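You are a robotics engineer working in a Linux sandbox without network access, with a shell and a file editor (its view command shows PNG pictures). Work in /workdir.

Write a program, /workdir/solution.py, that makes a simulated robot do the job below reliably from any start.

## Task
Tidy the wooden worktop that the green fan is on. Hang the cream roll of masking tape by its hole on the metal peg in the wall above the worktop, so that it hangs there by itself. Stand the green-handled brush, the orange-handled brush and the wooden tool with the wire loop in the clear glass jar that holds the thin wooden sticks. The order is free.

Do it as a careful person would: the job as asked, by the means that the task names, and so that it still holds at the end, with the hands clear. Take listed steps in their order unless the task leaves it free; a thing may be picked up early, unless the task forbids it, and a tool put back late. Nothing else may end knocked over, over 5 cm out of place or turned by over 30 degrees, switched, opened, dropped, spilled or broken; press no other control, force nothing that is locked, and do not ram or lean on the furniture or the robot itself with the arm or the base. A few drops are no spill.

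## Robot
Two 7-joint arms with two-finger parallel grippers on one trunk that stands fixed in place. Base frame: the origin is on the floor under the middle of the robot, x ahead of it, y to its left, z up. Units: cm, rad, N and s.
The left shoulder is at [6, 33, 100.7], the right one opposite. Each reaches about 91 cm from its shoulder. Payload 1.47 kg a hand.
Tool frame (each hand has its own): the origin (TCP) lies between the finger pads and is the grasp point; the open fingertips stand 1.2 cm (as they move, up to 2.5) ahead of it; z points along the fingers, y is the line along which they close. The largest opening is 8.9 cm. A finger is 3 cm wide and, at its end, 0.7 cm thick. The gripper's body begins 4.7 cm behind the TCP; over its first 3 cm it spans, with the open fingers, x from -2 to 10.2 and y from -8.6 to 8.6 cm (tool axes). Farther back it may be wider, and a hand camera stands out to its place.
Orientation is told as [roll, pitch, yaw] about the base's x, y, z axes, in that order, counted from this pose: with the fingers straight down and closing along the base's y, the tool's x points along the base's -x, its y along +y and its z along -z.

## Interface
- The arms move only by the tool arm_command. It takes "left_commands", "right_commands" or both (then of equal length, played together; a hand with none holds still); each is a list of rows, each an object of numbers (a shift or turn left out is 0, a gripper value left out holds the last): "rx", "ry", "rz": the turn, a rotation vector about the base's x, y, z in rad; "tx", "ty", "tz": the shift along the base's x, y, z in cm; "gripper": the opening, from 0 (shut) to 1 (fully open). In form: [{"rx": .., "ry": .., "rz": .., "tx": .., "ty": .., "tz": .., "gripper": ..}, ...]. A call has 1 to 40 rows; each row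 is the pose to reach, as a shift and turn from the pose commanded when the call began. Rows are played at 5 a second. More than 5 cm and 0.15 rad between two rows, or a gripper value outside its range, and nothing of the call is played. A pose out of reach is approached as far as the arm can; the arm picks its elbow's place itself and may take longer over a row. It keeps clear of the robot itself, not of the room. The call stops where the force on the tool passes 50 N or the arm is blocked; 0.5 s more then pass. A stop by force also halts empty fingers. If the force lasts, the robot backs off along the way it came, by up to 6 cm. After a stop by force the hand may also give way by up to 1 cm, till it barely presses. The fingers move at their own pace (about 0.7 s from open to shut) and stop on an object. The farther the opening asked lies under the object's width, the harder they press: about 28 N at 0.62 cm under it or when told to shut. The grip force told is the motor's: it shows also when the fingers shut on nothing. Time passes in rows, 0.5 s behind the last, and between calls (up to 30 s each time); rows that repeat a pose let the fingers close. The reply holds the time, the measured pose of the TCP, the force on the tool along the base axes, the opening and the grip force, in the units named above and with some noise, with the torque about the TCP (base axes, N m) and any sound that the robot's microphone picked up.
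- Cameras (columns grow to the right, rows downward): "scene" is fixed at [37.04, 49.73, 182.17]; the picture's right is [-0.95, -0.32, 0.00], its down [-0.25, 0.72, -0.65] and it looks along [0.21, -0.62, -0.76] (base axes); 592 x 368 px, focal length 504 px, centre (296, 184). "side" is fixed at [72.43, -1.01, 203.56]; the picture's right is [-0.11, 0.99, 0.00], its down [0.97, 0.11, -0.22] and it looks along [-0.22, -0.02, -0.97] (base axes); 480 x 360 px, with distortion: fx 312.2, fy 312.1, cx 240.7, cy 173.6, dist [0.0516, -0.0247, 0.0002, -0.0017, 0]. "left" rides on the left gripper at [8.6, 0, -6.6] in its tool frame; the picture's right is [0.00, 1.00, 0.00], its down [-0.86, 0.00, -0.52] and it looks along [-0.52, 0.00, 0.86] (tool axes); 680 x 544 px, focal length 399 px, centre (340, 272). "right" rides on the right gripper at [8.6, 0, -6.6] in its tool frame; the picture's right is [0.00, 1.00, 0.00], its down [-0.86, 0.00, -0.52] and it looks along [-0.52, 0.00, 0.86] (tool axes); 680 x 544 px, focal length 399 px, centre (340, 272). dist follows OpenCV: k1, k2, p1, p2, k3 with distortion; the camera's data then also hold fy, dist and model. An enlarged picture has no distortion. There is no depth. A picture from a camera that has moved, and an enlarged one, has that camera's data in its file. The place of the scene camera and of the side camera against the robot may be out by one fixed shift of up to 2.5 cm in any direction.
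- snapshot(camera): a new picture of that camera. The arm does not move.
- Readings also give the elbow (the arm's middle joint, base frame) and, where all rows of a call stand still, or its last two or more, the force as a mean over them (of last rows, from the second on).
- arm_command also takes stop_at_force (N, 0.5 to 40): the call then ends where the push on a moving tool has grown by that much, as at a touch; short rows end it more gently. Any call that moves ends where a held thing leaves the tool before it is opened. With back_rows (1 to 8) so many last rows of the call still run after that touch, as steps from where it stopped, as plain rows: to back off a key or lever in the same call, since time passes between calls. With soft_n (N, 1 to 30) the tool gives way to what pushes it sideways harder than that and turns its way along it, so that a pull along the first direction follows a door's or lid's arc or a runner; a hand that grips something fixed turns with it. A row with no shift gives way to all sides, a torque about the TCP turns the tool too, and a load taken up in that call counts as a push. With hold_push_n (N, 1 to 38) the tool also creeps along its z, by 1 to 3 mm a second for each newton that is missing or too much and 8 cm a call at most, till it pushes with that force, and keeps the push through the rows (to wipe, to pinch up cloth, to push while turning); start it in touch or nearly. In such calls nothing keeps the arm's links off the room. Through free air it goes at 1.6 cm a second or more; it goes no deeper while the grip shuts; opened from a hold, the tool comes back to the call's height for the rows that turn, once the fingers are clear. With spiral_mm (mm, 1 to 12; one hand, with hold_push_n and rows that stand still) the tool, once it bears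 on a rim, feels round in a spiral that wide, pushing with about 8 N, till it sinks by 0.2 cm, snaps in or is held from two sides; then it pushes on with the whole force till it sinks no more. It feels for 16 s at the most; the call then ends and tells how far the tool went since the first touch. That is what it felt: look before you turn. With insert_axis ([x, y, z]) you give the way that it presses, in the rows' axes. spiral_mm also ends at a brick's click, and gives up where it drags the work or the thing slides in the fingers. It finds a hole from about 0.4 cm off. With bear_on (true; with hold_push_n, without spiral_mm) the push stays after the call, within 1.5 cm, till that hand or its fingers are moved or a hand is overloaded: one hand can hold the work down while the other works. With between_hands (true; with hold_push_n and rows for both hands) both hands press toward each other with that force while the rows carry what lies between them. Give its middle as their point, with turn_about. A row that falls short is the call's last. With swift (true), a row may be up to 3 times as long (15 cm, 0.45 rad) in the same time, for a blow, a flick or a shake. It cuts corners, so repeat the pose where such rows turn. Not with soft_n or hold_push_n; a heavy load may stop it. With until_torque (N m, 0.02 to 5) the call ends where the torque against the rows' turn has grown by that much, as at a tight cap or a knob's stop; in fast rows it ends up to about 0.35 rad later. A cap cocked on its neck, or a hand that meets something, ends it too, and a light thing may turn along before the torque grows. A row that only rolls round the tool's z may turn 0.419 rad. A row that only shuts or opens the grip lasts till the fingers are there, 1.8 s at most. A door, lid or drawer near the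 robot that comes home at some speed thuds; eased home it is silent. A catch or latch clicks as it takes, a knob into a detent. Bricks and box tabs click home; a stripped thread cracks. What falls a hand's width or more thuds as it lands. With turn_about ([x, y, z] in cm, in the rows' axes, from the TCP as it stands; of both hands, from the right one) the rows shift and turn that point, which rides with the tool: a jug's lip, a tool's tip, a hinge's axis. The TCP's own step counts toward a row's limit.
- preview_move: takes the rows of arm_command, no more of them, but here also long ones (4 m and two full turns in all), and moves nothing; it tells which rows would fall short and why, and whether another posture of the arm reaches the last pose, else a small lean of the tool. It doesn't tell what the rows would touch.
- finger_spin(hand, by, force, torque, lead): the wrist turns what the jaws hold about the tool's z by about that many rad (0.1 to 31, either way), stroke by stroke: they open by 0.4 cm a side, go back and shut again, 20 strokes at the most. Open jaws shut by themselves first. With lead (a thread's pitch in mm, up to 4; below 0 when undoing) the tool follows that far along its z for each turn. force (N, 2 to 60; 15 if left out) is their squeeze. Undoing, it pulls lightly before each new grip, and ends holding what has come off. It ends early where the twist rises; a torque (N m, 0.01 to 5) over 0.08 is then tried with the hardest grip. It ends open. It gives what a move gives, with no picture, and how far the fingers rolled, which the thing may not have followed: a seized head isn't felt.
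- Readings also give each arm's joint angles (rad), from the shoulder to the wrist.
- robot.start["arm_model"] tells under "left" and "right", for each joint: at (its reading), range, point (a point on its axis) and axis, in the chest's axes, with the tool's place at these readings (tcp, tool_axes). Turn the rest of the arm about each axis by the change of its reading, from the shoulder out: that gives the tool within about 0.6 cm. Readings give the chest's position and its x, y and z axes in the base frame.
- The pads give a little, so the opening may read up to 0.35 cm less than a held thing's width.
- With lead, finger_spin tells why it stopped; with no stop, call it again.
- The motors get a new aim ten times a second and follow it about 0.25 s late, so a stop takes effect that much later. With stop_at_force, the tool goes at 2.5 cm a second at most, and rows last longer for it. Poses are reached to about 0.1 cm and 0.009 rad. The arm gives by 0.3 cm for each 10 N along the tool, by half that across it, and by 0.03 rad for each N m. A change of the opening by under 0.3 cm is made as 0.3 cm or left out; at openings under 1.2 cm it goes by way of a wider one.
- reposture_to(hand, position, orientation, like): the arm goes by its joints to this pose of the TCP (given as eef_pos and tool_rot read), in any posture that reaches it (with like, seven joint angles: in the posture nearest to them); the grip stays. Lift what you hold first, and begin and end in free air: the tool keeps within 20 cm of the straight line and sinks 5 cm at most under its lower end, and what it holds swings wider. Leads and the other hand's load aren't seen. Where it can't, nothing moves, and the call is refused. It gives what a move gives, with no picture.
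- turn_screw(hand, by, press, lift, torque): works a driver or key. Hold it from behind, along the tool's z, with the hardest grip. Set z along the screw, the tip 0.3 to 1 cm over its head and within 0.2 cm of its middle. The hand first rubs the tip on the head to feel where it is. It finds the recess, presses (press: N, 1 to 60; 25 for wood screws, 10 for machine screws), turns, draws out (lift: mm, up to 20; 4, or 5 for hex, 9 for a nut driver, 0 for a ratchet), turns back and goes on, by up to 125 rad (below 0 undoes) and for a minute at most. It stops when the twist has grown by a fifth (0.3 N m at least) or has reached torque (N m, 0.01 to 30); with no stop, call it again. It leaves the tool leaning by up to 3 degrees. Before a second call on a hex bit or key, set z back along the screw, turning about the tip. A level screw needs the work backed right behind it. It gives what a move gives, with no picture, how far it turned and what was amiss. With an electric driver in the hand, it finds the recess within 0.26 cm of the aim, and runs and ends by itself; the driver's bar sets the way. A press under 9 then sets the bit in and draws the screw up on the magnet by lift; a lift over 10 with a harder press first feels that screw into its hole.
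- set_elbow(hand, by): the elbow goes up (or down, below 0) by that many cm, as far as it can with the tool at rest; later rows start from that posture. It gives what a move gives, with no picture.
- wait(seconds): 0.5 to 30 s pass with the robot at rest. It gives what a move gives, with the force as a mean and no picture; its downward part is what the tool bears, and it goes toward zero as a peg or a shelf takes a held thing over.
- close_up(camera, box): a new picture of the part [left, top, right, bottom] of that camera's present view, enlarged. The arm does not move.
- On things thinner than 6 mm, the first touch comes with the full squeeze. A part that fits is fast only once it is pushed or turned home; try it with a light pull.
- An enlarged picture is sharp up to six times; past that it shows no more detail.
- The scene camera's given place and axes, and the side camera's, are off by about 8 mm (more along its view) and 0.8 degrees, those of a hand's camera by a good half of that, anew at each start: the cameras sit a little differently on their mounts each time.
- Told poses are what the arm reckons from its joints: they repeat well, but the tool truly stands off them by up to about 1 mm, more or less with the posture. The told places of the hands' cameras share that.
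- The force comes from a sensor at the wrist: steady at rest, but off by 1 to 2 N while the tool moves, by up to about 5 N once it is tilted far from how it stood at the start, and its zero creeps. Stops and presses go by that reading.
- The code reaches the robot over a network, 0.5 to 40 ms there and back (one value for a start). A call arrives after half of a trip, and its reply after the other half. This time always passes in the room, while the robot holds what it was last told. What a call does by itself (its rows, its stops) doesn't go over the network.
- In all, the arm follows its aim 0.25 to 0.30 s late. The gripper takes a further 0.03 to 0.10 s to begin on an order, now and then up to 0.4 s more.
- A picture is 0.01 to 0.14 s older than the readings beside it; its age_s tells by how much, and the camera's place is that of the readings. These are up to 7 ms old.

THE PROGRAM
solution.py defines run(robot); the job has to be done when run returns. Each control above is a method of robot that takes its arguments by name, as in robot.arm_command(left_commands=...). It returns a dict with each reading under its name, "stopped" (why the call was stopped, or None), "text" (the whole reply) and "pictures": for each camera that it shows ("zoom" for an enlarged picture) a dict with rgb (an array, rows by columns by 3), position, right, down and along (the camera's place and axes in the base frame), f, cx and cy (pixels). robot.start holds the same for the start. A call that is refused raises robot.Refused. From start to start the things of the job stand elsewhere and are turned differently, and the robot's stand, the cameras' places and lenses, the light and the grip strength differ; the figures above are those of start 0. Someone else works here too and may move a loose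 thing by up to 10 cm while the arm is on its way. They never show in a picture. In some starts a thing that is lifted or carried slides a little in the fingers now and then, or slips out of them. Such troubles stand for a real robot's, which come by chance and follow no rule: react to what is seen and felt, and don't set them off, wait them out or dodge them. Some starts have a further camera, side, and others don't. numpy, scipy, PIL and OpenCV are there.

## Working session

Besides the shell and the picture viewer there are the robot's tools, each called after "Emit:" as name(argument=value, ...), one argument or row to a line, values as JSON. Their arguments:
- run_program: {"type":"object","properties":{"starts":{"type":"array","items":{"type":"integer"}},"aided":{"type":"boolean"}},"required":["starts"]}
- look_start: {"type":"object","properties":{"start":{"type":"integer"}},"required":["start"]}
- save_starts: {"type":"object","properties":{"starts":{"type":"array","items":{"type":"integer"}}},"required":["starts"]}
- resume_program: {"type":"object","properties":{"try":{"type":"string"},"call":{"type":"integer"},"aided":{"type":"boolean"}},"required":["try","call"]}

Start 0 reads:
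clock: 0.0
left_eef_pos: [32.74, 33.04, 122.92]
left_tool_rot: [-0.002, 0.0, 0.0]
left_wrist_force: [0.0, 0.0, 0.0]
left_ft_torque: [0.0, 0.0, 0.0]
left_gripper_width: 8.88
left_gripper_force: 0.1
left_joint angles: [0.991, -0.681, -0.48, 1.733, -0.325, 2.011, -2.677]
left_elbow: [-0.12, 46.7, 126.4]
right_eef_pos: [23.69, -21.62, 134.42]
right_tool_rot: [-0.002, 0.002, -0.002]
right_wrist_force: [0.0, 0.0, 0.0]
right_ft_torque: [0.0, 0.0, 0.0]
right_gripper_width: 8.88
right_gripper_force: 0.0
right_joint angles: [0.988, -0.393, -0.195, 1.183, -0.105, 2.344, -2.405]
right_elbow: [3.31, -38.91, 129.69]
chest position: [-0.0, -0.0, 100.71]
chest axes: [[1.0, -0.0002, 0.0], [0.0002, 1.0, 0.0], [0.0, 0.0, 1.0]]
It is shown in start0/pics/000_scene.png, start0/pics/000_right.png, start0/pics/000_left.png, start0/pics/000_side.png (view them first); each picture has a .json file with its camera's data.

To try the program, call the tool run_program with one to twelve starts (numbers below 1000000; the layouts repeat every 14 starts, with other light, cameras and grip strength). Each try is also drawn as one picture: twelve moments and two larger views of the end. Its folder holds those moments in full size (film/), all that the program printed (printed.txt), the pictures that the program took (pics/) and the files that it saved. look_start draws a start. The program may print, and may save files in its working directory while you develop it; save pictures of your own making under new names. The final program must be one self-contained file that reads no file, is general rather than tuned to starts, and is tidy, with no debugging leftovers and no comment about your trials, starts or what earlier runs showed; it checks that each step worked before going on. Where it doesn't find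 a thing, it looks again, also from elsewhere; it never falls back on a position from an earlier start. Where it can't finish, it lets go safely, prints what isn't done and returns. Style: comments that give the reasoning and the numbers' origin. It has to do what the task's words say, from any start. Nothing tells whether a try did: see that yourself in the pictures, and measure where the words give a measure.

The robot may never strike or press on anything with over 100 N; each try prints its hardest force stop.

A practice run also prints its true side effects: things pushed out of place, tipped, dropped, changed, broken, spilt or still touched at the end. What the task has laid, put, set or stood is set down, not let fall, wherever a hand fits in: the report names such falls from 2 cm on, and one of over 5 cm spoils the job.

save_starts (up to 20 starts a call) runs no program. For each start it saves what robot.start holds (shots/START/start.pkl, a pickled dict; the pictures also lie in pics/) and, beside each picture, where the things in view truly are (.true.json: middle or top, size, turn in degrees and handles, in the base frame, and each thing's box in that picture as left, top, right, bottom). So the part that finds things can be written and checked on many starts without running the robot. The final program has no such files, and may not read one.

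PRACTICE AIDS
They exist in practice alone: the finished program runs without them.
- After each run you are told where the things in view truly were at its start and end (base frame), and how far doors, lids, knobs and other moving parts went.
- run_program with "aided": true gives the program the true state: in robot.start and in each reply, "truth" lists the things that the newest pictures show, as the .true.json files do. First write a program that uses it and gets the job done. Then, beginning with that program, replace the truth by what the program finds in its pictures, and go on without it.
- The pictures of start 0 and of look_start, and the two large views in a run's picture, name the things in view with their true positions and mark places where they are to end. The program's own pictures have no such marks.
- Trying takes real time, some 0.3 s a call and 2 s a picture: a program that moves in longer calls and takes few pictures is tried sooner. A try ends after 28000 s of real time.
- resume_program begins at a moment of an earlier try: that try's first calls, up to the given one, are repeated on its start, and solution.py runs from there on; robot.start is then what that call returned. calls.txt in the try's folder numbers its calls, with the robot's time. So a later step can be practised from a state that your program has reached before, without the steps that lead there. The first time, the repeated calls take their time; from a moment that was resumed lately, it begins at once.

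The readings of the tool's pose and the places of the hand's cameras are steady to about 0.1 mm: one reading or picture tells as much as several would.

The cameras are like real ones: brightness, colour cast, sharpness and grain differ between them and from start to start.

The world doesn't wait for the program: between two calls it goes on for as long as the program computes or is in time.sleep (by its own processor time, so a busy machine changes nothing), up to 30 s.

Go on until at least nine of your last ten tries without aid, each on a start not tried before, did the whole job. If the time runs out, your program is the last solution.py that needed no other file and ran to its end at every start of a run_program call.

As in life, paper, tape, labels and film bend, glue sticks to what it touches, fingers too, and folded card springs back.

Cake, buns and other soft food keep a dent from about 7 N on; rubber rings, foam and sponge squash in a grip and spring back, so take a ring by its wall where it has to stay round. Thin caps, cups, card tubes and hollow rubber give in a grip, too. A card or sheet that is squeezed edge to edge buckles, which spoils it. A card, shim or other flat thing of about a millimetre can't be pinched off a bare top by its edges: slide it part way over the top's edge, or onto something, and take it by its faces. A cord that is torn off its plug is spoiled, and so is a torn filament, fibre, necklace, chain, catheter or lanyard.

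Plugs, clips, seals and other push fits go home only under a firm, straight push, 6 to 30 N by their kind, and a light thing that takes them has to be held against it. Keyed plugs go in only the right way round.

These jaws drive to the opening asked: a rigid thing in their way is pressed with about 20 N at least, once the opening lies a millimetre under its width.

```bash
cd /workdir; ls -laR . | head -60; cat start0/pics/*.json | head -150; nproc; free -g; python3 --version; pip list 2>/dev/null
```

```text
.:
total 16
drwxr-xr-x  4 agent agent 4096 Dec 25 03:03 .
drwxr-xr-x 22 root  root  4096 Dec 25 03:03 ..
drwxr-xr-x  2 agent agent 4096 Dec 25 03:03 pics
drwxr-xr-x  3 agent agent 4096 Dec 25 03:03 start0

./pics:
total 8
drwxr-xr-x 2 agent agent 4096 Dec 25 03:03 .
drwxr-xr-x 4 agent agent 4096 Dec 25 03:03 ..

./start0:
total 12
drwxr-xr-x 3 agent agent 4096 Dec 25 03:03 .
drwxr-xr-x 4 agent agent 4096 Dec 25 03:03 ..
drwxr-xr-x 2 agent agent 4096 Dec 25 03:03 pics

./start0/pics:
total 1640
drwxr-xr-x 2 agent agent   4096 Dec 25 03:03 .
drwxr-xr-x 3 agent agent   4096 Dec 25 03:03 ..
-rw-r--r-- 1 agent agent    190 Jan  1  1970 000_left.json
-rw-r--r-- 1 agent agent 513512 Jan  1  1970 000_left.png
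-rw-r--r-- 1 agent agent    196 Jan  1  1970 000_right.json
-rw-r--r-- 1 agent agent 515107 Jan  1  1970 000_right.png
-rw-r--r-- 1 agent agent    194 Jan  1  1970 000_scene.json
-rw-r--r-- 1 agent agent 330868 Jan  1  1970 000_scene.png
-rw-r--r-- 1 agent agent    274 Jan  1  1970 000_side.json
-rw-r--r-- 1 agent agent 289172 Jan  1  1970 000_side.png
{"position": [24.15, 33.02, 129.7], "right": [0.0006, 1.0, 0.0007], "down": [0.8554, -0.0009, 0.518], "along": [0.518, 0.0002, -0.8554], "f": 399.1, "cx": 340.0, "cy": 272.0, "age_s": 0.015}{"position": [15.07, -21.53, 141.12], "right": [0.0016, 1.0, -0.0003], "down": [0.8563, -0.0012, 0.5165], "along": [0.5165, -0.0011, -0.8563], "f": 399.1, "cx": 340.0, "cy": 272.0, "age_s": 0.016}{"position": [37.04, 49.73, 182.17], "right": [-0.946, -0.324, 0.0], "down": [-0.2459, 0.7179, -0.6512], "along": [0.211, -0.6161, -0.7589], "f": 503.8, "cx": 296.0, "cy": 184.0, "age_s": 0.065}{"position": [72.43, -1.01, 203.56], "right": [-0.1085, 0.9941, 0.0], "down": [0.9688, 0.1057, -0.2244], "along": [-0.223, -0.0243, -0.9745], "f": 312.2, "cx": 240.7, "cy": 173.6, "fy": 312.1, "dist": [0.0516, -0.0247, 0.0002, -0.0017, 0], "model": "radial", "age_s": 0.092}2
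               total        used        free      shared  buff/cache   available
Mem:               3           0           3           0           0           3
Swap:              0           0           0
Python 3.13.15
```

View /workdir/start0/pics/000_scene.png

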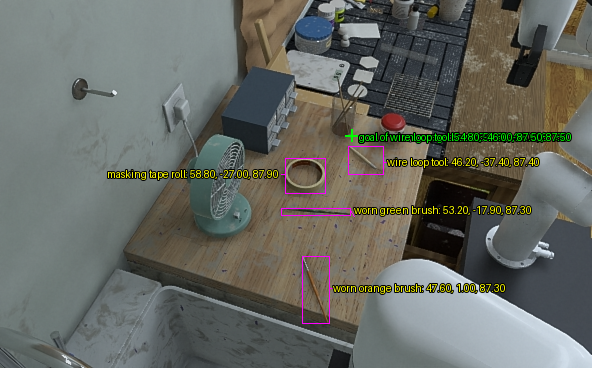

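View /workdir/start0/pics/000_right.png

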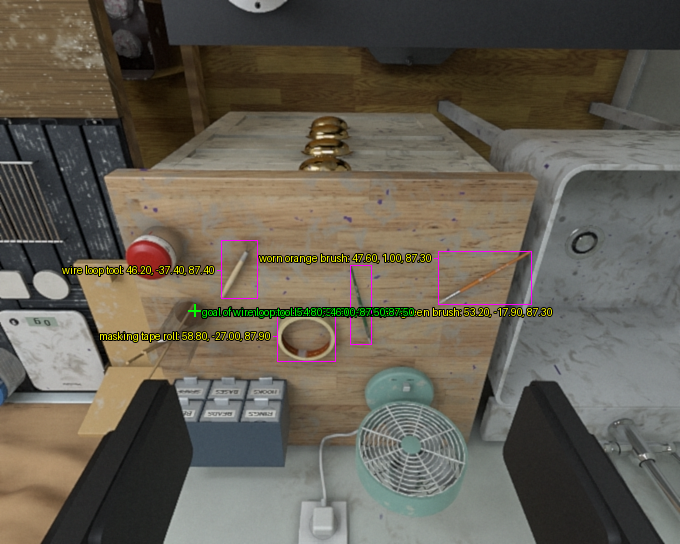

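View /workdir/start0/pics/000_left.png

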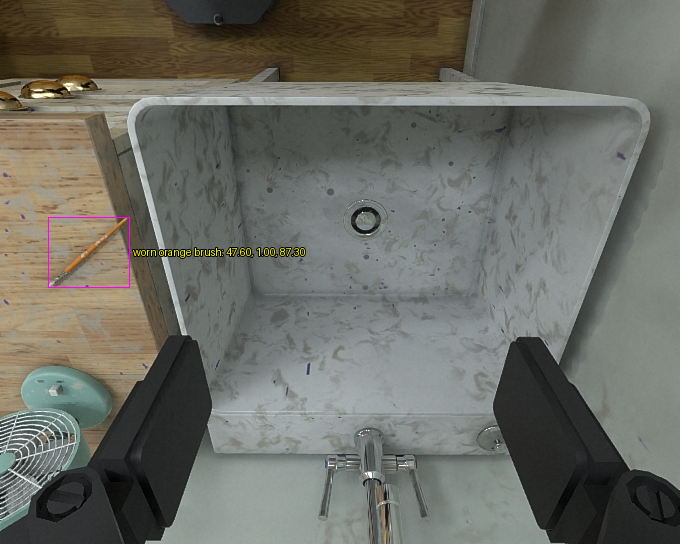

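View /workdir/start0/pics/000_side.png

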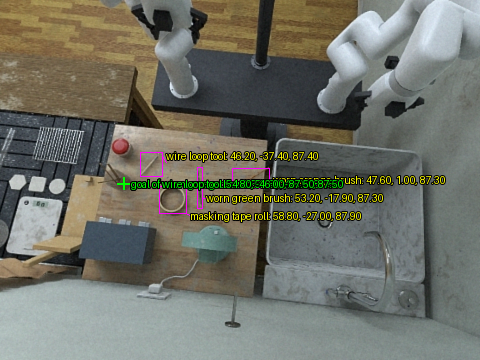

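Emit:
save_starts(
  starts=[0,1,2,3,4,5,6,7,8,9,10,11,12,13,14,15,16,17,18,19],
)

```text
shots/0: start.pkl, pics/000_scene.true.json, pics/000_right.true.json, pics/000_left.true.json, pics/000_side.true.json
shots/1: start.pkl, pics/000_scene.true.json, pics/000_right.true.json, pics/000_left.true.json, pics/000_side.true.json
shots/2: start.pkl, pics/000_scene.true.json, pics/000_right.true.json, pics/000_left.true.json, pics/000_side.true.json
shots/3: start.pkl, pics/000_scene.true.json, pics/000_right.true.json, pics/000_left.true.json, pics/000_side.true.json
shots/4: start.pkl, pics/000_scene.true.json, pics/000_right.true.json, pics/000_left.true.json, pics/000_side.true.json
shots/5: start.pkl, pics/000_scene.true.json, pics/000_right.true.json, pics/000_left.true.json, pics/000_side.true.json
shots/6: start.pkl, pics/000_scene.true.json, pics/000_right.true.json, pics/000_left.true.json, pics/000_side.true.json
shots/7: start.pkl, pics/000_scene.true.json, pics/000_right.true.json, pics/000_left.true.json, pics/000_side.true.json
shots/8: start.pkl, pics/000_scene.true.json, pics/000_right.true.json, pics/000_left.true.json, pics/000_side.true.json
shots/9: start.pkl, pics/000_scene.true.json, pics/000_right.true.json, pics/000_left.true.json, pics/000_side.true.json
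shots/10: start.pkl, pics/000_scene.true.json, pics/000_right.true.json, pics/000_left.true.json, pics/000_side.true.json
shots/11: start.pkl, pics/000_scene.true.json, pics/000_right.true.json, pics/000_left.true.json, pics/000_side.true.json
shots/12: start.pkl, pics/000_scene.true.json, pics/000_right.true.json, pics/000_left.true.json, pics/000_side.true.json
shots/13: start.pkl, pics/000_scene.true.json, pics/000_right.true.json, pics/000_left.true.json, pics/000_side.true.json
shots/14: start.pkl, pics/000_scene.true.json, pics/000_right.true.json, pics/000_left.true.json, pics/000_side.true.json
shots/15: start.pkl, pics/000_scene.true.json, pics/000_right.true.json, pics/000_left.true.json, pics/000_side.true.json
shots/16: start.pkl, pics/000_scene.true.json, pics/000_right.true.json, pics/000_left.true.json, pics/000_side.true.json
shots/17: start.pkl, pics/000_scene.true.json, pics/000_right.true.json, pics/000_left.true.json, pics/000_side.true.json
shots/18: start.pkl, pics/000_scene.true.json, pics/000_right.true.json, pics/000_left.true.json, pics/000_side.true.json
shots/19: start.pkl, pics/000_scene.true.json, pics/000_right.true.json, pics/000_left.true.json, pics/000_side.true.json
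```

```bash
cd /workdir; ls shots/0 shots/0/pics; cat shots/0/pics/000_scene.true.json; echo; python3 -c "
import pickle, numpy as np, cv2, scipy, PIL
print(np.__version__, cv2.__version__, scipy.__version__, PIL.__version__)
s=pickle.load(open('shots/0/start.pkl','rb'))
for k,v in s.items():
    if k=='pictures':
        for c,p in v.items():
            print(c,{a:(b if a!='rgb' else b.shape) for a,b in p.items()})
    else: print(k,':',v)
"; python3 -c "import matplotlib; print(matplotlib.__version__)"; python3 -c "import sklearn"; python3 -c "import torch"; python3 -c "import skimage"; which gcc g++
```

```text
shots/0:
pics
start.pkl

shots/0/pics:
000_left.json
000_left.png
000_left.true.json
000_right.json
000_right.png
000_right.true.json
000_scene.json
000_scene.png
000_scene.true.json
000_side.json
000_side.png
000_side.true.json
{"time_s": 0.0, "things": [{"name": "masking tape roll", "centre": [58.8, -27.0, 87.9], "size": [9.7, 9.5, 1.9], "yaw": -90.0, "tilt": 0, "foot_top_z": [87.0, 88.9], "box": [285, 158, 325, 193]}, {"name": "wall peg", "top": [86.5, 0.0, 127.5], "size": [1.0, 6.0], "yaw": -90.0}, {"name": "worn green brush", "centre": [53.2, -17.9, 87.3], "size": [16.0, 0.6, 0.6], "yaw": -166.0, "tilt": 1, "foot_top_z": [86.9, 87.7], "box": [281, 208, 350, 215]}, {"name": "stick jar", "top": [54.8, -46.0, 87.5], "size": [4.1, 4.1], "yaw": -90.0}, {"name": "worn orange brush", "centre": [47.6, 1.0, 87.3], "size": [16.0, 0.6, 0.6], "yaw": 127.0, "tilt": 1, "foot_top_z": [86.9, 87.7], "box": [302, 256, 329, 323]}, {"name": "wire loop tool", "centre": [46.2, -37.4, 87.4], "size": [11.5, 1.8, 0.9], "yaw": 149.0, "tilt": 1, "foot_top_z": [86.9, 88.0], "box": [348, 146, 383, 174]}]}
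2.3.5 4.12.0 1.16.1 12.3.0
stopped : None
text : clock: 0.0
left_eef_pos: [32.74, 33.04, 122.92]
left_tool_rot: [-0.002, 0.0, 0.0]
left_wrist_force: [0.0, 0.0, 0.0]
left_ft_torque: [0.0, 0.0, 0.0]
left_gripper_width: 8.88
left_gripper_force: 0.1
left_joint angles: [0.991, -0.681, -0.48, 1.733, -0.325, 2.011, -2.677]
left_elbow: [-0.12, 46.7, 126.4]
right_eef_pos: [23.69, -21.62, 134.42]
right_tool_rot: [-0.002, 0.002, -0.002]
right_wrist_force: [0.0, 0.0, 0.0]
right_ft_torque: [0.0, 0.0, 0.0]
right_gripper_width: 8.88
right_gripper_force: 0.0
right_joint angles: [0.988, -0.393, -0.195, 1.183, -0.105, 2.344, -2.405]
right_elbow: [3.31, -38.91, 129.69]
chest position: [-0.0, -0.0, 100.71]
chest axes: [[1.0, -0.0002, 0.0], [0.0002, 1.0, 0.0], [0.0, 0.0, 1.0]]
clock : 0.0
left_eef_pos : [32.74, 33.04, 122.92]
left_tool_rot : [-0.002, 0.0, 0.0]
left_wrist_force : [0.0, 0.0, 0.0]
left_ft_torque : [0.0, 0.0, 0.0]
left_gripper_width : 8.88
left_gripper_force : 0.1
left_joint angles : [0.991, -0.681, -0.48, 1.733, -0.325, 2.011, -2.677]
left_elbow : [-0.12, 46.7, 126.4]
right_eef_pos : [23.69, -21.62, 134.42]
right_tool_rot : [-0.002, 0.002, -0.002]
right_wrist_force : [0.0, 0.0, 0.0]
right_ft_torque : [0.0, 0.0, 0.0]
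right_gripper_width : 8.88
right_gripper_force : 0.0
right_joint angles : [0.988, -0.393, -0.195, 1.183, -0.105, 2.344, -2.405]
right_elbow : [3.31, -38.91, 129.69]
chest position : [-0.0, -0.0, 100.71]
chest axes : [[1.0, -0.0002, 0.0], [0.0002, 1.0, 0.0], [0.0, 0.0, 1.0]]
scene {'position': array([ 37.04,  49.73, 182.17]), 'right': array([-0.946, -0.324,  0.   ]), 'down': array([-0.2459,  0.7179, -0.6512]), 'along': array([ 0.211 , -0.6161, -0.7589]), 'f': 503.8, 'cx': 296.0, 'cy': 184.0, 'age_s': 0.065, 'rgb': (368, 592, 3)}
right {'position': array([ 15.07, -21.53, 141.12]), 'right': array([ 1.6e-03,  1.0e+00, -3.0e-04]), 'down': array([ 0.8563, -0.0012,  0.5165]), 'along': array([ 0.5165, -0.0011, -0.8563]), 'f': 399.1, 'cx': 340.0, 'cy': 272.0, 'age_s': 0.016, 'rgb': (544, 680, 3)}
left {'position': array([ 24.15,  33.02, 129.7 ]), 'right': array([6.e-04, 1.e+00, 7.e-04]), 'down': array([ 0.8554, -0.0009,  0.518 ]), 'along': array([ 5.180e-01,  2.000e-04, -8.554e-01]), 'f': 399.1, 'cx': 340.0, 'cy': 272.0, 'age_s': 0.015, 'rgb': (544, 680, 3)}
side {'position': array([ 72.43,  -1.01, 203.56]), 'right': array([-0.1085,  0.9941,  0.    ]), 'down': array([ 0.9688,  0.1057, -0.2244]), 'along': array([-0.223 , -0.0243, -0.9745]), 'f': 312.2, 'cx': 240.7, 'cy': 173.6, 'fy': 312.1, 'dist': array([ 0.0516, -0.0247,  0.0002, -0.0017,  0.    ]), 'model': 'radial', 'age_s': 0.092, 'rgb': (360, 480, 3)}
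arm_model : {'left': {'at': [0.99187, -0.68085, -0.47944, 1.73329, -0.3255, 2.00992, -2.67681], 'range': [[-3.05433, 3.05433], [-2.02458, 2.05949], [-3.05433, 3.05433], [-0.05236, 3.15905], [-3.05433, 3.05433], [-1.65806, 3.10669], [-3.05433, 3.05433]], 'point': [[6.0, 33.0, 0.0], [6.0, 33.0, 0.0], [-4.09, 48.44, 22.77], [-0.08, 46.73, 25.7], [25.95, 36.46, 46.92], [25.95, 36.46, 46.92], [32.74, 33.04, 37.22]], 'axis': [[0.0, 0.0, -1.0], [0.8371, 0.5471, 0.0], [0.3444, -0.5269, -0.777], [0.5466, 0.7854, -0.2904], [-0.8089, 0.4057, -0.4255], [0.4487, 0.8937, -0.0011], [0.0002, 0.0012, 1.0]], 'slides': [False, False, False, False, False, False, False], 'tcp': [32.73, 33.02, 22.24], 'tool_axes': [[-1.0, 0.0005, 0.0001], [0.0005, 1.0, -0.0012], [-0.0002, -0.0012, -1.0]]}, 'right': {'at': [0.98786, -0.3927, -0.1946, 1.18421, -0.10437, 2.34328, -2.40541], 'range': [[-3.05433, 3.05433], [-2.02458, 2.05949], [-3.05433, 3.05433], [-0.05236, 3.15905], [-3.05433, 3.05433], [-1.65806, 3.10669], [-3.05433, 3.05433]], 'point': [[6.0, -33.0, 0.0], [6.0, -33.0, 0.0], [-0.17, -42.36, 27.07], [3.29, -38.95, 29.04], [18.08, -26.64, 58.42], [18.08, -26.64, 58.42], [23.71, -21.57, 48.7]], 'axis': [[0.0, 0.0, 1.0], [-0.8348, 0.5505, 0.0], [-0.2107, -0.3195, 0.9239], [-0.7207, 0.6893, 0.074], [0.5323, 0.4817, 0.6961], [-0.6705, 0.7419, -0.0008], [-0.0013, -0.0022, -1.0]], 'slides': [False, False, False, False, False, False, False], 'tcp': [23.69, -21.6, 33.72], 'tool_axes': [[-1.0, 0.0014, 0.0013], [0.0014, 1.0, -0.0022], [-0.0013, -0.0022, -1.0]]}}Traceback (most recent call last):
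  File "<string>", line 1, in <module>
    import matplotlib; print(matplotlib.__version__)
    ^^^^^^^^^^^^^^^^^
ModuleNotFoundError: No module named 'matplotlib'
Traceback (most recent call last):
  File "<string>", line 1, in <module>
    import sklearn
ModuleNotFoundError: No module named 'sklearn'
Traceback (most recent call last):
  File "<string>", line 1, in <module>
    import torch
ModuleNotFoundError: No module named 'torch'
Traceback (most recent call last):
  File "<string>", line 1, in <module>
    import skimage
ModuleNotFoundError: No module named 'skimage'
which: no gcc in (/usr/local/sbin:/usr/local/bin:/usr/sbin:/usr/bin:/sbin:/bin)
which: no g++ in (/usr/local/sbin:/usr/local/bin:/usr/sbin:/usr/bin:/sbin:/bin)
```

```bash
cd /workdir; python3 -c "
import pickle, numpy as np, json,glob
for i in range(20):
    s=pickle.load(open(f'shots/{i}/start.pkl','rb'))
    print('==',i, list(s['pictures'].keys()), 'L',s['left_eef_pos'],'R',s['right_eef_pos'], s['right_tool_rot'], s['chest position'], s['pictures']['scene']['position'])
    seen={}
    for f in sorted(glob.glob(f'shots/{i}/pics/*.true.json')):
        t=json.load(open(f))
        for o in (t if isinstance(t,list) else t['things']):
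            seen[o['name']]=o
    for n,o in sorted(seen.items()):
        print('   ',{k:v for k,v in o.items() if k!='box'})
"
```

```text
== 0 ['scene', 'right', 'left', 'side'] L [32.74, 33.04, 122.92] R [23.69, -21.62, 134.42] [-0.002, 0.002, -0.002] [-0.0, -0.0, 100.71] [ 37.04  49.73 182.17]
    {'name': 'masking tape roll', 'centre': [58.8, -27.0, 87.9], 'size': [9.7, 9.5, 1.9], 'yaw': -90.0, 'tilt': 0, 'foot_top_z': [87.0, 88.9]}
    {'name': 'stick jar', 'top': [54.8, -46.0, 87.5], 'size': [4.1, 4.1], 'yaw': -90.0}
    {'name': 'wall peg', 'top': [86.5, 0.0, 127.5], 'size': [1.0, 6.0], 'yaw': -90.0}
    {'name': 'wire loop tool', 'centre': [46.2, -37.4, 87.4], 'size': [11.5, 1.8, 0.9], 'yaw': 149.0, 'tilt': 1, 'foot_top_z': [86.9, 88.0]}
    {'name': 'worn green brush', 'centre': [53.2, -17.9, 87.3], 'size': [16.0, 0.6, 0.6], 'yaw': -166.0, 'tilt': 1, 'foot_top_z': [86.9, 87.7]}
    {'name': 'worn orange brush', 'centre': [47.6, 1.0, 87.3], 'size': [16.0, 0.6, 0.6], 'yaw': 127.0, 'tilt': 1, 'foot_top_z': [86.9, 87.7]}
== 1 ['scene', 'right', 'left', 'side'] L [32.72, 33.04, 122.95] R [25.33, -19.63, 134.56] [0.0, -0.004, 0.0] [0.02, -0.01, 100.69] [ 26.15 -66.4  174.38]
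    {'name': 'masking tape roll', 'centre': [53.8, -22.0, 87.9], 'size': [9.7, 9.5, 1.9], 'yaw': -90.0, 'tilt': 0, 'foot_top_z': [87.0, 88.9]}
    {'name': 'stick jar', 'top': [49.8, -41.0, 87.5], 'size': [4.1, 4.1], 'yaw': -90.0}
    {'name': 'tap spout', 'centre': [71.7, 42.5, 113.0], 'handles': [[60.5, 42.5, 109.3]], 'moves': 'turns', 'axis': [0.0, 0.0, 1.0], 'pivot': [79.5, 42.5, 95.0], 'now': 0.0, 'shut_open': [0.0, 60.0]}
    {'name': 'wall peg', 'top': [81.5, 5.0, 127.5], 'size': [1.0, 6.0], 'yaw': -90.0}
    {'name': 'wire loop tool', 'centre': [59.6, -38.8, 87.4], 'size': [11.5, 1.8, 0.9], 'yaw': 110.0, 'tilt': 1, 'foot_top_z': [86.9, 88.0]}
    {'name': 'worn green brush', 'centre': [47.1, 6.1, 87.3], 'size': [16.0, 0.6, 0.6], 'yaw': 144.0, 'tilt': 1, 'foot_top_z': [86.9, 87.7]}
    {'name': 'worn orange brush', 'centre': [34.9, -13.6, 87.3], 'size': [16.0, 0.6, 0.6], 'yaw': 7.0, 'tilt': 1, 'foot_top_z': [86.9, 87.7]}
== 2 ['scene', 'right', 'left', 'side'] L [32.71, 33.01, 122.92] R [23.32, -21.94, 134.44] [-0.002, 0.0, 0.002] [0.01, 0.02, 100.7] [ 28.51 -66.7  178.65]
    {'name': 'masking tape roll', 'centre': [53.8, -27.0, 87.9], 'size': [9.7, 9.5, 1.9], 'yaw': -90.0, 'tilt': 0, 'foot_top_z': [87.0, 88.9]}
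    {'name': 'stick jar', 'top': [49.8, -46.0, 87.5], 'size': [4.1, 4.1], 'yaw': -90.0}
    {'name': 'tap spout', 'centre': [71.7, 37.5, 113.0], 'handles': [[60.5, 37.5, 109.3]], 'moves': 'turns', 'axis': [0.0, 0.0, 1.0], 'pivot': [79.5, 37.5, 95.0], 'now': 0.0, 'shut_open': [0.0, 60.0]}
    {'name': 'wall peg', 'top': [81.5, 0.0, 127.5], 'size': [1.0, 6.0], 'yaw': -90.0}
    {'name': 'wire loop tool', 'centre': [51.8, -35.7, 87.4], 'size': [11.5, 1.8, 0.9], 'yaw': 178.0, 'tilt': 1, 'foot_top_z': [86.9, 88.0]}
    {'name': 'worn green brush', 'centre': [44.9, -3.0, 87.3], 'size': [16.0, 0.6, 0.6], 'yaw': 123.0, 'tilt': 1, 'foot_top_z': [86.9, 87.7]}
    {'name': 'worn orange brush', 'centre': [40.4, -19.9, 87.3], 'size': [16.0, 0.6, 0.6], 'yaw': -108.0, 'tilt': 1, 'foot_top_z': [86.9, 87.7]}
== 3 ['scene', 'right', 'left', 'side'] L [30.89, 8.61, 134.43] R [26.34, -18.29, 134.43] [-0.002, 0.002, 0.0] [0.01, 0.01, 100.71] [ 42.41  57.47 160.57]
    {'name': 'masking tape roll', 'centre': [53.8, -22.0, 87.9], 'size': [9.7, 9.5, 1.9], 'yaw': -90.0, 'tilt': 0, 'foot_top_z': [87.0, 88.9]}
    {'name': 'stick jar', 'top': [49.8, -41.0, 87.5], 'size': [4.1, 4.1], 'yaw': -90.0}
    {'name': 'wall peg', 'top': [81.5, 5.0, 127.5], 'size': [1.0, 6.0], 'yaw': -90.0}
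    {'name': 'wire loop tool', 'centre': [59.2, -37.9, 87.4], 'size': [11.5, 1.8, 0.9], 'yaw': 70.0, 'tilt': 1, 'foot_top_z': [86.9, 88.0]}
    {'name': 'worn green brush', 'centre': [36.4, 6.2, 87.3], 'size': [16.0, 0.6, 0.6], 'yaw': -177.0, 'tilt': 1, 'foot_top_z': [86.9, 87.7]}
    {'name': 'worn orange brush', 'centre': [64.1, 7.6, 87.3], 'size': [16.0, 0.6, 0.6], 'yaw': 168.0, 'tilt': 1, 'foot_top_z': [86.9, 87.7]}
== 4 ['scene', 'right', 'left', 'side'] L [32.68, 32.99, 122.94] R [25.92, -18.84, 134.45] [0.0, 0.0, 0.0] [-0.01, -0.0, 100.68] [ 20.41 -65.41 177.82]
    {'name': 'masking tape roll', 'centre': [53.8, -27.0, 87.9], 'size': [9.7, 9.5, 1.9], 'yaw': -90.0, 'tilt': 0, 'foot_top_z': [87.0, 88.9]}
    {'name': 'stick jar', 'top': [49.8, -46.0, 87.5], 'size': [4.1, 4.1], 'yaw': -90.0}
    {'name': 'tap spout', 'centre': [71.7, 37.5, 113.0], 'handles': [[60.5, 37.5, 109.3]], 'moves': 'turns', 'axis': [0.0, 0.0, 1.0], 'pivot': [79.5, 37.5, 95.0], 'now': 0.0, 'shut_open': [0.0, 60.0]}
    {'name': 'wall peg', 'top': [81.5, 0.0, 127.5], 'size': [1.0, 6.0], 'yaw': -90.0}
    {'name': 'wire loop tool', 'centre': [53.8, -38.0, 87.4], 'size': [11.5, 1.8, 0.9], 'yaw': -29.0, 'tilt': 1, 'foot_top_z': [86.9, 88.0]}
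    {'name': 'worn green brush', 'centre': [38.2, -11.0, 87.3], 'size': [16.0, 0.6, 0.6], 'yaw': 168.0, 'tilt': 1, 'foot_top_z': [86.9, 87.7]}
    {'name': 'worn orange brush', 'centre': [48.7, -2.7, 87.3], 'size': [16.0, 0.6, 0.6], 'yaw': 156.0, 'tilt': 1, 'foot_top_z': [86.9, 87.7]}
== 5 ['scene', 'right', 'left', 'side'] L [32.71, 32.99, 122.96] R [23.83, -21.43, 134.53] [0.002, -0.002, 0.0] [0.01, 0.0, 100.71] [ 66.98 -66.68 186.43]
    {'name': 'masking tape roll', 'centre': [53.8, -32.0, 87.9], 'size': [9.7, 9.5, 1.9], 'yaw': -90.0, 'tilt': 0, 'foot_top_z': [87.0, 88.9]}
    {'name': 'stick jar', 'top': [49.8, -51.0, 87.5], 'size': [4.1, 4.1], 'yaw': -90.0}
    {'name': 'tap spout', 'centre': [71.7, 32.5, 113.0], 'handles': [[60.5, 32.5, 109.3]], 'moves': 'turns', 'axis': [0.0, 0.0, 1.0], 'pivot': [79.5, 32.5, 95.0], 'now': 0.0, 'shut_open': [0.0, 60.0]}
    {'name': 'wall peg', 'top': [81.5, -5.0, 127.5], 'size': [1.0, 6.0], 'yaw': -90.0}
    {'name': 'wire loop tool', 'centre': [57.8, -46.1, 87.4], 'size': [11.5, 1.8, 0.9], 'yaw': -90.0, 'tilt': 1, 'foot_top_z': [86.9, 88.0]}
    {'name': 'worn green brush', 'centre': [42.4, -24.8, 87.3], 'size': [16.0, 0.6, 0.6], 'yaw': 90.0, 'tilt': 1, 'foot_top_z': [86.9, 87.7]}
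    {'name': 'worn orange brush', 'centre': [54.6, -2.8, 87.3], 'size': [16.0, 0.6, 0.6], 'yaw': 8.0, 'tilt': 1, 'foot_top_z': [86.9, 87.7]}
== 6 ['scene', 'right', 'left', 'side'] L [32.7, 32.96, 122.94] R [25.14, -19.94, 134.51] [0.0, 0.0, -0.001] [0.01, -0.0, 100.71] [ 51.08  52.18 182.03]
    {'name': 'masking tape roll', 'centre': [48.8, -22.0, 87.9], 'size': [9.7, 9.5, 1.9], 'yaw': -90.0, 'tilt': 0, 'foot_top_z': [87.0, 88.9]}
    {'name': 'stick jar', 'top': [44.8, -41.0, 87.5], 'size': [4.1, 4.1], 'yaw': -90.0}
    {'name': 'tap spout', 'centre': [66.7, 42.5, 113.0], 'handles': [[55.5, 42.5, 109.3]], 'moves': 'turns', 'axis': [0.0, 0.0, 1.0], 'pivot': [74.5, 42.5, 95.0], 'now': 0.0, 'shut_open': [0.0, 60.0]}
    {'name': 'wall peg', 'top': [76.5, 5.0, 127.5], 'size': [1.0, 6.0], 'yaw': -90.0}
    {'name': 'wire loop tool', 'centre': [50.5, -32.7, 87.4], 'size': [11.5, 1.8, 0.9], 'yaw': -145.0, 'tilt': 1, 'foot_top_z': [86.9, 88.0]}
    {'name': 'worn green brush', 'centre': [36.8, 4.6, 87.3], 'size': [16.0, 0.6, 0.6], 'yaw': 90.0, 'tilt': 1, 'foot_top_z': [86.9, 87.7]}
    {'name': 'worn orange brush', 'centre': [50.8, -1.0, 87.3], 'size': [16.0, 0.6, 0.6], 'yaw': 109.0, 'tilt': 1, 'foot_top_z': [86.9, 87.7]}
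== 7 ['scene', 'right', 'left', 'side'] L [32.73, 33.02, 122.94] R [23.48, -21.79, 134.5] [0.0, 0.0, 0.0] [0.01, 0.0, 100.71] [ 23.07 -64.16 180.07]
    {'name': 'masking tape roll', 'centre': [48.8, -27.0, 87.9], 'size': [9.7, 9.5, 1.9], 'yaw': -90.0, 'tilt': 0, 'foot_top_z': [87.0, 88.9]}
    {'name': 'stick jar', 'top': [44.8, -46.0, 87.5], 'size': [4.1, 4.1], 'yaw': -90.0}
    {'name': 'tap spout', 'centre': [66.7, 37.5, 113.0], 'handles': [[55.5, 37.5, 109.3]], 'moves': 'turns', 'axis': [0.0, 0.0, 1.0], 'pivot': [74.5, 37.5, 95.0], 'now': 0.0, 'shut_open': [0.0, 60.0]}
    {'name': 'wall peg', 'top': [76.5, 0.0, 127.5], 'size': [1.0, 6.0], 'yaw': -90.0}
    {'name': 'wire loop tool', 'centre': [60.9, -23.1, 87.4], 'size': [11.5, 1.8, 0.9], 'yaw': -21.0, 'tilt': 1, 'foot_top_z': [86.9, 88.0]}
    {'name': 'worn green brush', 'centre': [49.1, -9.0, 87.3], 'size': [16.0, 0.6, 0.6], 'yaw': 133.0, 'tilt': 1, 'foot_top_z': [86.9, 87.7]}
    {'name': 'worn orange brush', 'centre': [40.0, 1.0, 87.3], 'size': [16.0, 0.6, 0.6], 'yaw': 170.0, 'tilt': 1, 'foot_top_z': [86.9, 87.7]}
== 8 ['scene', 'right', 'left', 'side'] L [32.72, 32.98, 122.95] R [26.61, -17.85, 134.51] [0.0, 0.0, 0.0] [-0.0, -0.01, 100.71] [ 63.09  46.46 185.54]
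    {'name': 'masking tape roll', 'centre': [53.8, -22.0, 87.9], 'size': [9.7, 9.5, 1.9], 'yaw': -90.0, 'tilt': 0, 'foot_top_z': [87.0, 88.9]}
    {'name': 'stick jar', 'top': [49.8, -41.0, 87.5], 'size': [4.1, 4.1], 'yaw': -90.0}
    {'name': 'tap spout', 'centre': [71.7, 42.5, 113.0], 'handles': [[60.5, 42.5, 109.3]], 'moves': 'turns', 'axis': [0.0, 0.0, 1.0], 'pivot': [79.5, 42.5, 95.0], 'now': 0.0, 'shut_open': [0.0, 60.0]}
    {'name': 'wall peg', 'top': [81.5, 5.0, 127.5], 'size': [1.0, 6.0], 'yaw': -90.0}
    {'name': 'wire loop tool', 'centre': [40.5, -22.5, 87.4], 'size': [11.5, 1.8, 0.9], 'yaw': -82.0, 'tilt': 1, 'foot_top_z': [86.9, 88.0]}
    {'name': 'worn green brush', 'centre': [51.8, 5.7, 87.3], 'size': [16.0, 0.6, 0.6], 'yaw': -168.0, 'tilt': 1, 'foot_top_z': [86.9, 87.7]}
    {'name': 'worn orange brush', 'centre': [31.1, -8.8, 87.3], 'size': [16.0, 0.6, 0.6], 'yaw': 134.0, 'tilt': 1, 'foot_top_z': [86.9, 87.7]}
== 9 ['scene', 'right', 'left', 'side'] L [43.34, 32.93, 122.98] R [25.66, -19.3, 136.78] [-0.002, -0.002, -0.005] [0.01, 0.0, 100.7] [ 34.18 -66.53 176.73]
    {'name': 'masking tape roll', 'centre': [53.8, -22.0, 87.9], 'size': [9.7, 9.5, 1.9], 'yaw': -90.0, 'tilt': 0, 'foot_top_z': [87.0, 88.9]}
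    {'name': 'stick jar', 'top': [49.8, -41.0, 87.5], 'size': [4.1, 4.1], 'yaw': -90.0}
    {'name': 'tap spout', 'centre': [71.7, 42.5, 113.0], 'handles': [[60.5, 42.5, 109.3]], 'moves': 'turns', 'axis': [0.0, 0.0, 1.0], 'pivot': [79.5, 42.5, 95.0], 'now': 0.0, 'shut_open': [0.0, 60.0]}
    {'name': 'wall peg', 'top': [81.5, 5.0, 127.5], 'size': [1.0, 6.0], 'yaw': -90.0}
    {'name': 'wire loop tool', 'centre': [55.8, -32.9, 87.4], 'size': [11.5, 1.8, 0.9], 'yaw': 18.0, 'tilt': 1, 'foot_top_z': [86.9, 88.0]}
    {'name': 'worn green brush', 'centre': [36.5, -9.6, 87.3], 'size': [16.0, 0.6, 0.6], 'yaw': -173.0, 'tilt': 1, 'foot_top_z': [86.9, 87.7]}
    {'name': 'worn orange brush', 'centre': [54.7, -5.1, 87.3], 'size': [16.0, 0.6, 0.6], 'yaw': 77.0, 'tilt': 1, 'foot_top_z': [86.9, 87.7]}
== 10 ['scene', 'right', 'left', 'side'] L [43.38, 33.02, 122.93] R [27.46, -16.58, 134.49] [0.0, 0.0, 0.0] [0.0, 0.01, 100.72] [ 63.74  58.59 175.98]
    {'name': 'masking tape roll', 'centre': [58.8, -22.0, 87.9], 'size': [9.7, 9.5, 1.9], 'yaw': -90.0, 'tilt': 0, 'foot_top_z': [87.0, 88.9]}
    {'name': 'stick jar', 'top': [54.8, -41.0, 87.5], 'size': [4.1, 4.1], 'yaw': -90.0}
    {'name': 'tap spout', 'centre': [76.7, 42.5, 113.0], 'handles': [[65.5, 42.5, 109.3]], 'moves': 'turns', 'axis': [0.0, 0.0, 1.0], 'pivot': [84.5, 42.5, 95.0], 'now': 0.0, 'shut_open': [0.0, 60.0]}
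    {'name': 'wall peg', 'top': [86.5, 5.0, 127.5], 'size': [1.0, 6.0], 'yaw': -90.0}
    {'name': 'wire loop tool', 'centre': [62.5, -32.4, 87.4], 'size': [11.5, 1.8, 0.9], 'yaw': -36.0, 'tilt': 1, 'foot_top_z': [86.9, 88.0]}
    {'name': 'worn green brush', 'centre': [58.1, -4.6, 87.3], 'size': [16.0, 0.6, 0.6], 'yaw': 71.0, 'tilt': 1, 'foot_top_z': [86.9, 87.7]}
    {'name': 'worn orange brush', 'centre': [41.3, -4.6, 87.3], 'size': [16.0, 0.6, 0.6], 'yaw': 79.0, 'tilt': 1, 'foot_top_z': [86.9, 87.7]}
== 11 ['scene', 'right', 'left', 'side'] L [32.65, 32.94, 122.98] R [25.63, -19.25, 134.46] [0.0, -0.002, 0.0] [0.01, -0.01, 100.7] [ 24.81 -63.43 176.82]
    {'name': 'masking tape roll', 'centre': [53.8, -22.0, 87.9], 'size': [9.7, 9.5, 1.9], 'yaw': -90.0, 'tilt': 0, 'foot_top_z': [87.0, 88.9]}
    {'name': 'stick jar', 'top': [49.8, -41.0, 87.5], 'size': [4.1, 4.1], 'yaw': -90.0}
    {'name': 'tap spout', 'centre': [71.7, 42.5, 113.0], 'handles': [[60.5, 42.5, 109.3]], 'moves': 'turns', 'axis': [0.0, 0.0, 1.0], 'pivot': [79.5, 42.5, 95.0], 'now': 0.0, 'shut_open': [0.0, 60.0]}
    {'name': 'wall peg', 'top': [81.5, 5.0, 127.5], 'size': [1.0, 6.0], 'yaw': -90.0}
    {'name': 'wire loop tool', 'centre': [37.6, -33.2, 87.4], 'size': [11.5, 1.8, 0.9], 'yaw': -28.0, 'tilt': 1, 'foot_top_z': [86.9, 88.0]}
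    {'name': 'worn green brush', 'centre': [52.4, 5.1, 87.3], 'size': [16.0, 0.6, 0.6], 'yaw': -104.0, 'tilt': 1, 'foot_top_z': [86.9, 87.7]}
    {'name': 'worn orange brush', 'centre': [32.2, -3.6, 87.3], 'size': [16.0, 0.6, 0.6], 'yaw': 160.0, 'tilt': 1, 'foot_top_z': [86.9, 87.7]}
== 12 ['scene', 'right', 'left', 'side'] L [32.69, 32.97, 122.93] R [25.25, -19.68, 134.49] [0.0, -0.003, 0.002] [0.02, -0.0, 100.69] [ 28.72 -58.49 187.67]
    {'name': 'masking tape roll', 'centre': [48.8, -27.0, 87.9], 'size': [9.7, 9.5, 1.9], 'yaw': -90.0, 'tilt': 0, 'foot_top_z': [87.0, 88.9]}
    {'name': 'stick jar', 'top': [44.8, -46.0, 87.5], 'size': [4.1, 4.1], 'yaw': -90.0}
    {'name': 'tap spout', 'centre': [66.7, 37.5, 113.0], 'handles': [[55.5, 37.5, 109.3]], 'moves': 'turns', 'axis': [0.0, 0.0, 1.0], 'pivot': [74.5, 37.5, 95.0], 'now': 0.0, 'shut_open': [0.0, 60.0]}
    {'name': 'wall peg', 'top': [76.5, 0.0, 127.5], 'size': [1.0, 6.0], 'yaw': -90.0}
    {'name': 'wire loop tool', 'centre': [62.0, -25.0, 87.4], 'size': [11.5, 1.8, 0.9], 'yaw': -177.0, 'tilt': 1, 'foot_top_z': [86.9, 88.0]}
    {'name': 'worn green brush', 'centre': [36.0, 2.7, 87.3], 'size': [16.0, 0.6, 0.6], 'yaw': -13.0, 'tilt': 1, 'foot_top_z': [86.9, 87.7]}
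    {'name': 'worn orange brush', 'centre': [51.5, -4.1, 87.3], 'size': [16.0, 0.6, 0.6], 'yaw': -116.0, 'tilt': 1, 'foot_top_z': [86.9, 87.7]}
== 13 ['scene', 'right', 'left', 'side'] L [43.39, 33.01, 122.94] R [26.5, -18.07, 134.51] [-0.005, 0.0, 0.0] [0.0, 0.01, 100.7] [   0.38 -122.2   216.65]
    {'name': 'masking tape roll', 'centre': [53.8, -22.0, 87.9], 'size': [9.7, 9.5, 1.9], 'yaw': -90.0, 'tilt': 0, 'foot_top_z': [87.0, 88.9]}
    {'name': 'stick jar', 'top': [49.8, -41.0, 87.5], 'size': [4.1, 4.1], 'yaw': -90.0}
    {'name': 'tap spout', 'centre': [71.7, 42.5, 113.0], 'handles': [[60.5, 42.5, 109.3]], 'moves': 'turns', 'axis': [0.0, 0.0, 1.0], 'pivot': [79.5, 42.5, 95.0], 'now': 0.0, 'shut_open': [0.0, 60.0]}
    {'name': 'wall peg', 'top': [81.5, 5.0, 127.5], 'size': [1.0, 6.0], 'yaw': -90.0}
    {'name': 'wire loop tool', 'centre': [52.0, -31.9, 87.4], 'size': [11.5, 1.8, 0.9], 'yaw': 174.0, 'tilt': 1, 'foot_top_z': [86.9, 88.0]}
    {'name': 'worn green brush', 'centre': [42.3, 5.0, 87.3], 'size': [16.0, 0.6, 0.6], 'yaw': 82.0, 'tilt': 1, 'foot_top_z': [86.9, 87.7]}
    {'name': 'worn orange brush', 'centre': [44.7, -14.1, 87.3], 'size': [16.0, 0.6, 0.6], 'yaw': -78.0, 'tilt': 1, 'foot_top_z': [86.9, 87.7]}
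== 14 ['scene', 'right', 'left', 'side'] L [32.77, 32.99, 122.93] R [22.78, -22.5, 134.51] [0.0, 0.0, 0.001] [0.01, -0.0, 100.69] [ 26.8  -77.8  163.56]
    {'name': 'masking tape roll', 'centre': [58.8, -27.0, 87.9], 'size': [9.7, 9.5, 1.9], 'yaw': -90.0, 'tilt': 0, 'foot_top_z': [87.0, 88.9]}
    {'name': 'stick jar', 'top': [54.8, -46.0, 87.5], 'size': [4.1, 4.1], 'yaw': -90.0}
    {'name': 'wall peg', 'top': [86.5, 0.0, 127.5], 'size': [1.0, 6.0], 'yaw': -90.0}
    {'name': 'wire loop tool', 'centre': [46.2, -37.4, 87.4], 'size': [11.5, 1.8, 0.9], 'yaw': 149.0, 'tilt': 1, 'foot_top_z': [86.9, 88.0]}
    {'name': 'worn green brush', 'centre': [53.2, -17.9, 87.3], 'size': [16.0, 0.6, 0.6], 'yaw': -166.0, 'tilt': 1, 'foot_top_z': [86.9, 87.7]}
    {'name': 'worn orange brush', 'centre': [47.6, 1.0, 87.3], 'size': [16.0, 0.6, 0.6], 'yaw': 127.0, 'tilt': 1, 'foot_top_z': [86.9, 87.7]}
== 15 ['scene', 'right', 'left', 'side'] L [32.74, 32.99, 122.95] R [25.0, -19.99, 134.43] [0.0, 0.0, 0.0] [0.01, 0.0, 100.7] [ 54.68 -90.31 206.15]
    {'name': 'masking tape roll', 'centre': [53.8, -22.0, 87.9], 'size': [9.7, 9.5, 1.9], 'yaw': -90.0, 'tilt': 0, 'foot_top_z': [87.0, 88.9]}
    {'name': 'stick jar', 'top': [49.8, -41.0, 87.5], 'size': [4.1, 4.1], 'yaw': -90.0}
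    {'name': 'tap spout', 'centre': [71.7, 42.5, 113.0], 'handles': [[60.5, 42.5, 109.3]], 'moves': 'turns', 'axis': [0.0, 0.0, 1.0], 'pivot': [79.5, 42.5, 95.0], 'now': 0.0, 'shut_open': [0.0, 60.0]}
    {'name': 'wall peg', 'top': [81.5, 5.0, 127.5], 'size': [1.0, 6.0], 'yaw': -90.0}
    {'name': 'wire loop tool', 'centre': [59.6, -38.8, 87.4], 'size': [11.5, 1.8, 0.9], 'yaw': 110.0, 'tilt': 1, 'foot_top_z': [86.9, 88.0]}
    {'name': 'worn green brush', 'centre': [47.1, 6.1, 87.3], 'size': [16.0, 0.6, 0.6], 'yaw': 144.0, 'tilt': 1, 'foot_top_z': [86.9, 87.7]}
    {'name': 'worn orange brush', 'centre': [34.9, -13.6, 87.3], 'size': [16.0, 0.6, 0.6], 'yaw': 7.0, 'tilt': 1, 'foot_top_z': [86.9, 87.7]}
== 16 ['scene', 'right', 'left', 'side'] L [43.33, 33.03, 122.89] R [23.28, -22.02, 134.47] [0.0, 0.0, 0.0] [0.01, -0.01, 100.71] [ 33.32 -74.54 172.25]
    {'name': 'masking tape roll', 'centre': [53.8, -27.0, 87.9], 'size': [9.7, 9.5, 1.9], 'yaw': -90.0, 'tilt': 0, 'foot_top_z': [87.0, 88.9]}
    {'name': 'stick jar', 'top': [49.8, -46.0, 87.5], 'size': [4.1, 4.1], 'yaw': -90.0}
    {'name': 'tap spout', 'centre': [71.7, 37.5, 113.0], 'handles': [[60.5, 37.5, 109.3]], 'moves': 'turns', 'axis': [0.0, 0.0, 1.0], 'pivot': [79.5, 37.5, 95.0], 'now': 0.0, 'shut_open': [0.0, 60.0]}
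    {'name': 'wall peg', 'top': [81.5, 0.0, 127.5], 'size': [1.0, 6.0], 'yaw': -90.0}
    {'name': 'wire loop tool', 'centre': [51.8, -35.7, 87.4], 'size': [11.5, 1.8, 0.9], 'yaw': 178.0, 'tilt': 1, 'foot_top_z': [86.9, 88.0]}
    {'name': 'worn green brush', 'centre': [44.9, -3.0, 87.3], 'size': [16.0, 0.6, 0.6], 'yaw': 123.0, 'tilt': 1, 'foot_top_z': [86.9, 87.7]}
    {'name': 'worn orange brush', 'centre': [40.4, -19.9, 87.3], 'size': [16.0, 0.6, 0.6], 'yaw': -108.0, 'tilt': 1, 'foot_top_z': [86.9, 87.7]}
== 17 ['scene', 'right', 'left', 'side'] L [30.95, 7.9, 134.41] R [27.41, -16.56, 134.5] [0.0, 0.0, 0.002] [0.01, 0.01, 100.71] [  25.84 -106.77  193.08]
    {'name': 'masking tape roll', 'centre': [53.8, -22.0, 87.9], 'size': [9.7, 9.5, 1.9], 'yaw': -90.0, 'tilt': 0, 'foot_top_z': [87.0, 88.9]}
    {'name': 'stick jar', 'top': [49.8, -41.0, 87.5], 'size': [4.1, 4.1], 'yaw': -90.0}
    {'name': 'wall peg', 'top': [81.5, 5.0, 127.5], 'size': [1.0, 6.0], 'yaw': -90.0}
    {'name': 'wire loop tool', 'centre': [59.2, -37.9, 87.4], 'size': [11.5, 1.8, 0.9], 'yaw': 70.0, 'tilt': 1, 'foot_top_z': [86.9, 88.0]}
    {'name': 'worn green brush', 'centre': [36.4, 6.2, 87.3], 'size': [16.0, 0.6, 0.6], 'yaw': -177.0, 'tilt': 1, 'foot_top_z': [86.9, 87.7]}
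    {'name': 'worn orange brush', 'centre': [64.1, 7.6, 87.3], 'size': [16.0, 0.6, 0.6], 'yaw': 168.0, 'tilt': 1, 'foot_top_z': [86.9, 87.7]}
== 18 ['scene', 'right', 'left', 'side'] L [32.72, 32.95, 122.92] R [23.45, -21.76, 134.53] [0.003, -0.002, 0.005] [0.01, -0.0, 100.68] [ 63.62 -83.78 213.52]
    {'name': 'masking tape roll', 'centre': [53.8, -27.0, 87.9], 'size': [9.7, 9.5, 1.9], 'yaw': -90.0, 'tilt': 0, 'foot_top_z': [87.0, 88.9]}
    {'name': 'stick jar', 'top': [49.8, -46.0, 87.5], 'size': [4.1, 4.1], 'yaw': -90.0}
    {'name': 'tap spout', 'centre': [71.7, 37.5, 113.0], 'handles': [[60.5, 37.5, 109.3]], 'moves': 'turns', 'axis': [0.0, 0.0, 1.0], 'pivot': [79.5, 37.5, 95.0], 'now': 0.0, 'shut_open': [0.0, 60.0]}
    {'name': 'wall peg', 'top': [81.5, 0.0, 127.5], 'size': [1.0, 6.0], 'yaw': -90.0}
    {'name': 'wire loop tool', 'centre': [53.8, -38.0, 87.4], 'size': [11.5, 1.8, 0.9], 'yaw': -29.0, 'tilt': 1, 'foot_top_z': [86.9, 88.0]}
    {'name': 'worn green brush', 'centre': [38.2, -11.0, 87.3], 'size': [16.0, 0.6, 0.6], 'yaw': 168.0, 'tilt': 1, 'foot_top_z': [86.9, 87.7]}
    {'name': 'worn orange brush', 'centre': [48.7, -2.7, 87.3], 'size': [16.0, 0.6, 0.6], 'yaw': 156.0, 'tilt': 1, 'foot_top_z': [86.9, 87.7]}
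== 19 ['scene', 'right', 'left', 'side'] L [32.68, 32.92, 122.97] R [20.97, -24.2, 134.5] [0.0, 0.0, 0.0] [0.0, -0.01, 100.71] [  45.37 -112.27  190.75]
    {'name': 'masking tape roll', 'centre': [53.8, -32.0, 87.9], 'size': [9.7, 9.5, 1.9], 'yaw': -90.0, 'tilt': 0, 'foot_top_z': [87.0, 88.9]}
    {'name': 'stick jar', 'top': [49.8, -51.0, 87.5], 'size': [4.1, 4.1], 'yaw': -90.0}
    {'name': 'tap spout', 'centre': [71.7, 32.5, 113.0], 'handles': [[60.5, 32.5, 109.3]], 'moves': 'turns', 'axis': [0.0, 0.0, 1.0], 'pivot': [79.5, 32.5, 95.0], 'now': 0.0, 'shut_open': [0.0, 60.0]}
    {'name': 'wall peg', 'top': [81.5, -5.0, 127.5], 'size': [1.0, 6.0], 'yaw': -90.0}
    {'name': 'wire loop tool', 'centre': [57.8, -46.1, 87.4], 'size': [11.5, 1.8, 0.9], 'yaw': -90.0, 'tilt': 1, 'foot_top_z': [86.9, 88.0]}
    {'name': 'worn green brush', 'centre': [42.4, -24.8, 87.3], 'size': [16.0, 0.6, 0.6], 'yaw': 90.0, 'tilt': 1, 'foot_top_z': [86.9, 87.7]}
    {'name': 'worn orange brush', 'centre': [54.6, -2.8, 87.3], 'size': [16.0, 0.6, 0.6], 'yaw': 8.0, 'tilt': 1, 'foot_top_z': [86.9, 87.7]}
```

```bash
cd /workdir; mkdir -p dev; cat > dev/mont.py <<'E'
import sys, numpy as np, cv2
def mont(ims, cols, scale=1.0, labels=None):
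    ims=[cv2.resize(i,None,fx=scale,fy=scale,interpolation=cv2.INTER_AREA if scale<1 else cv2.INTER_CUBIC) if scale!=1 else i.copy() for i in ims]
    h=max(i.shape[0] for i in ims); w=max(i.shape[1] for i in ims)
    rows=(len(ims)+cols-1)//cols
    out=np.zeros((rows*h,cols*w,3),np.uint8)
    for k,i in enumerate(ims):
        if i.ndim==2: i=cv2.cvtColor(i,cv2.COLOR_GRAY2BGR)
        if labels: cv2.putText(i,str(labels[k]),(4,16),cv2.FONT_HERSHEY_SIMPLEX,0.55,(0,255,255),2)
        out[(k//cols)*h:(k//cols)*h+i.shape[0],(k%cols)*w:(k%cols)*w+i.shape[1]]=i
    return out
if __name__=='__main__':
    out,cols,scale=sys.argv[1],int(sys.argv[2]),float(sys.argv[3])
    fs=sys.argv[4:]
    cv2.imwrite(out,mont([cv2.imread(f) for f in fs],cols,scale,[f[-28:] for f in fs]))
E
python3 dev/mont.py dev/m1.png 3 1 shots/{1,2,3,4,5,6}/pics/000_right.png; python3 dev/mont.py dev/m2.png 3 1 shots/{0,1,3,5,8,13,15,17,19}/pics/000_scene.png
```

```text
(no output)
```

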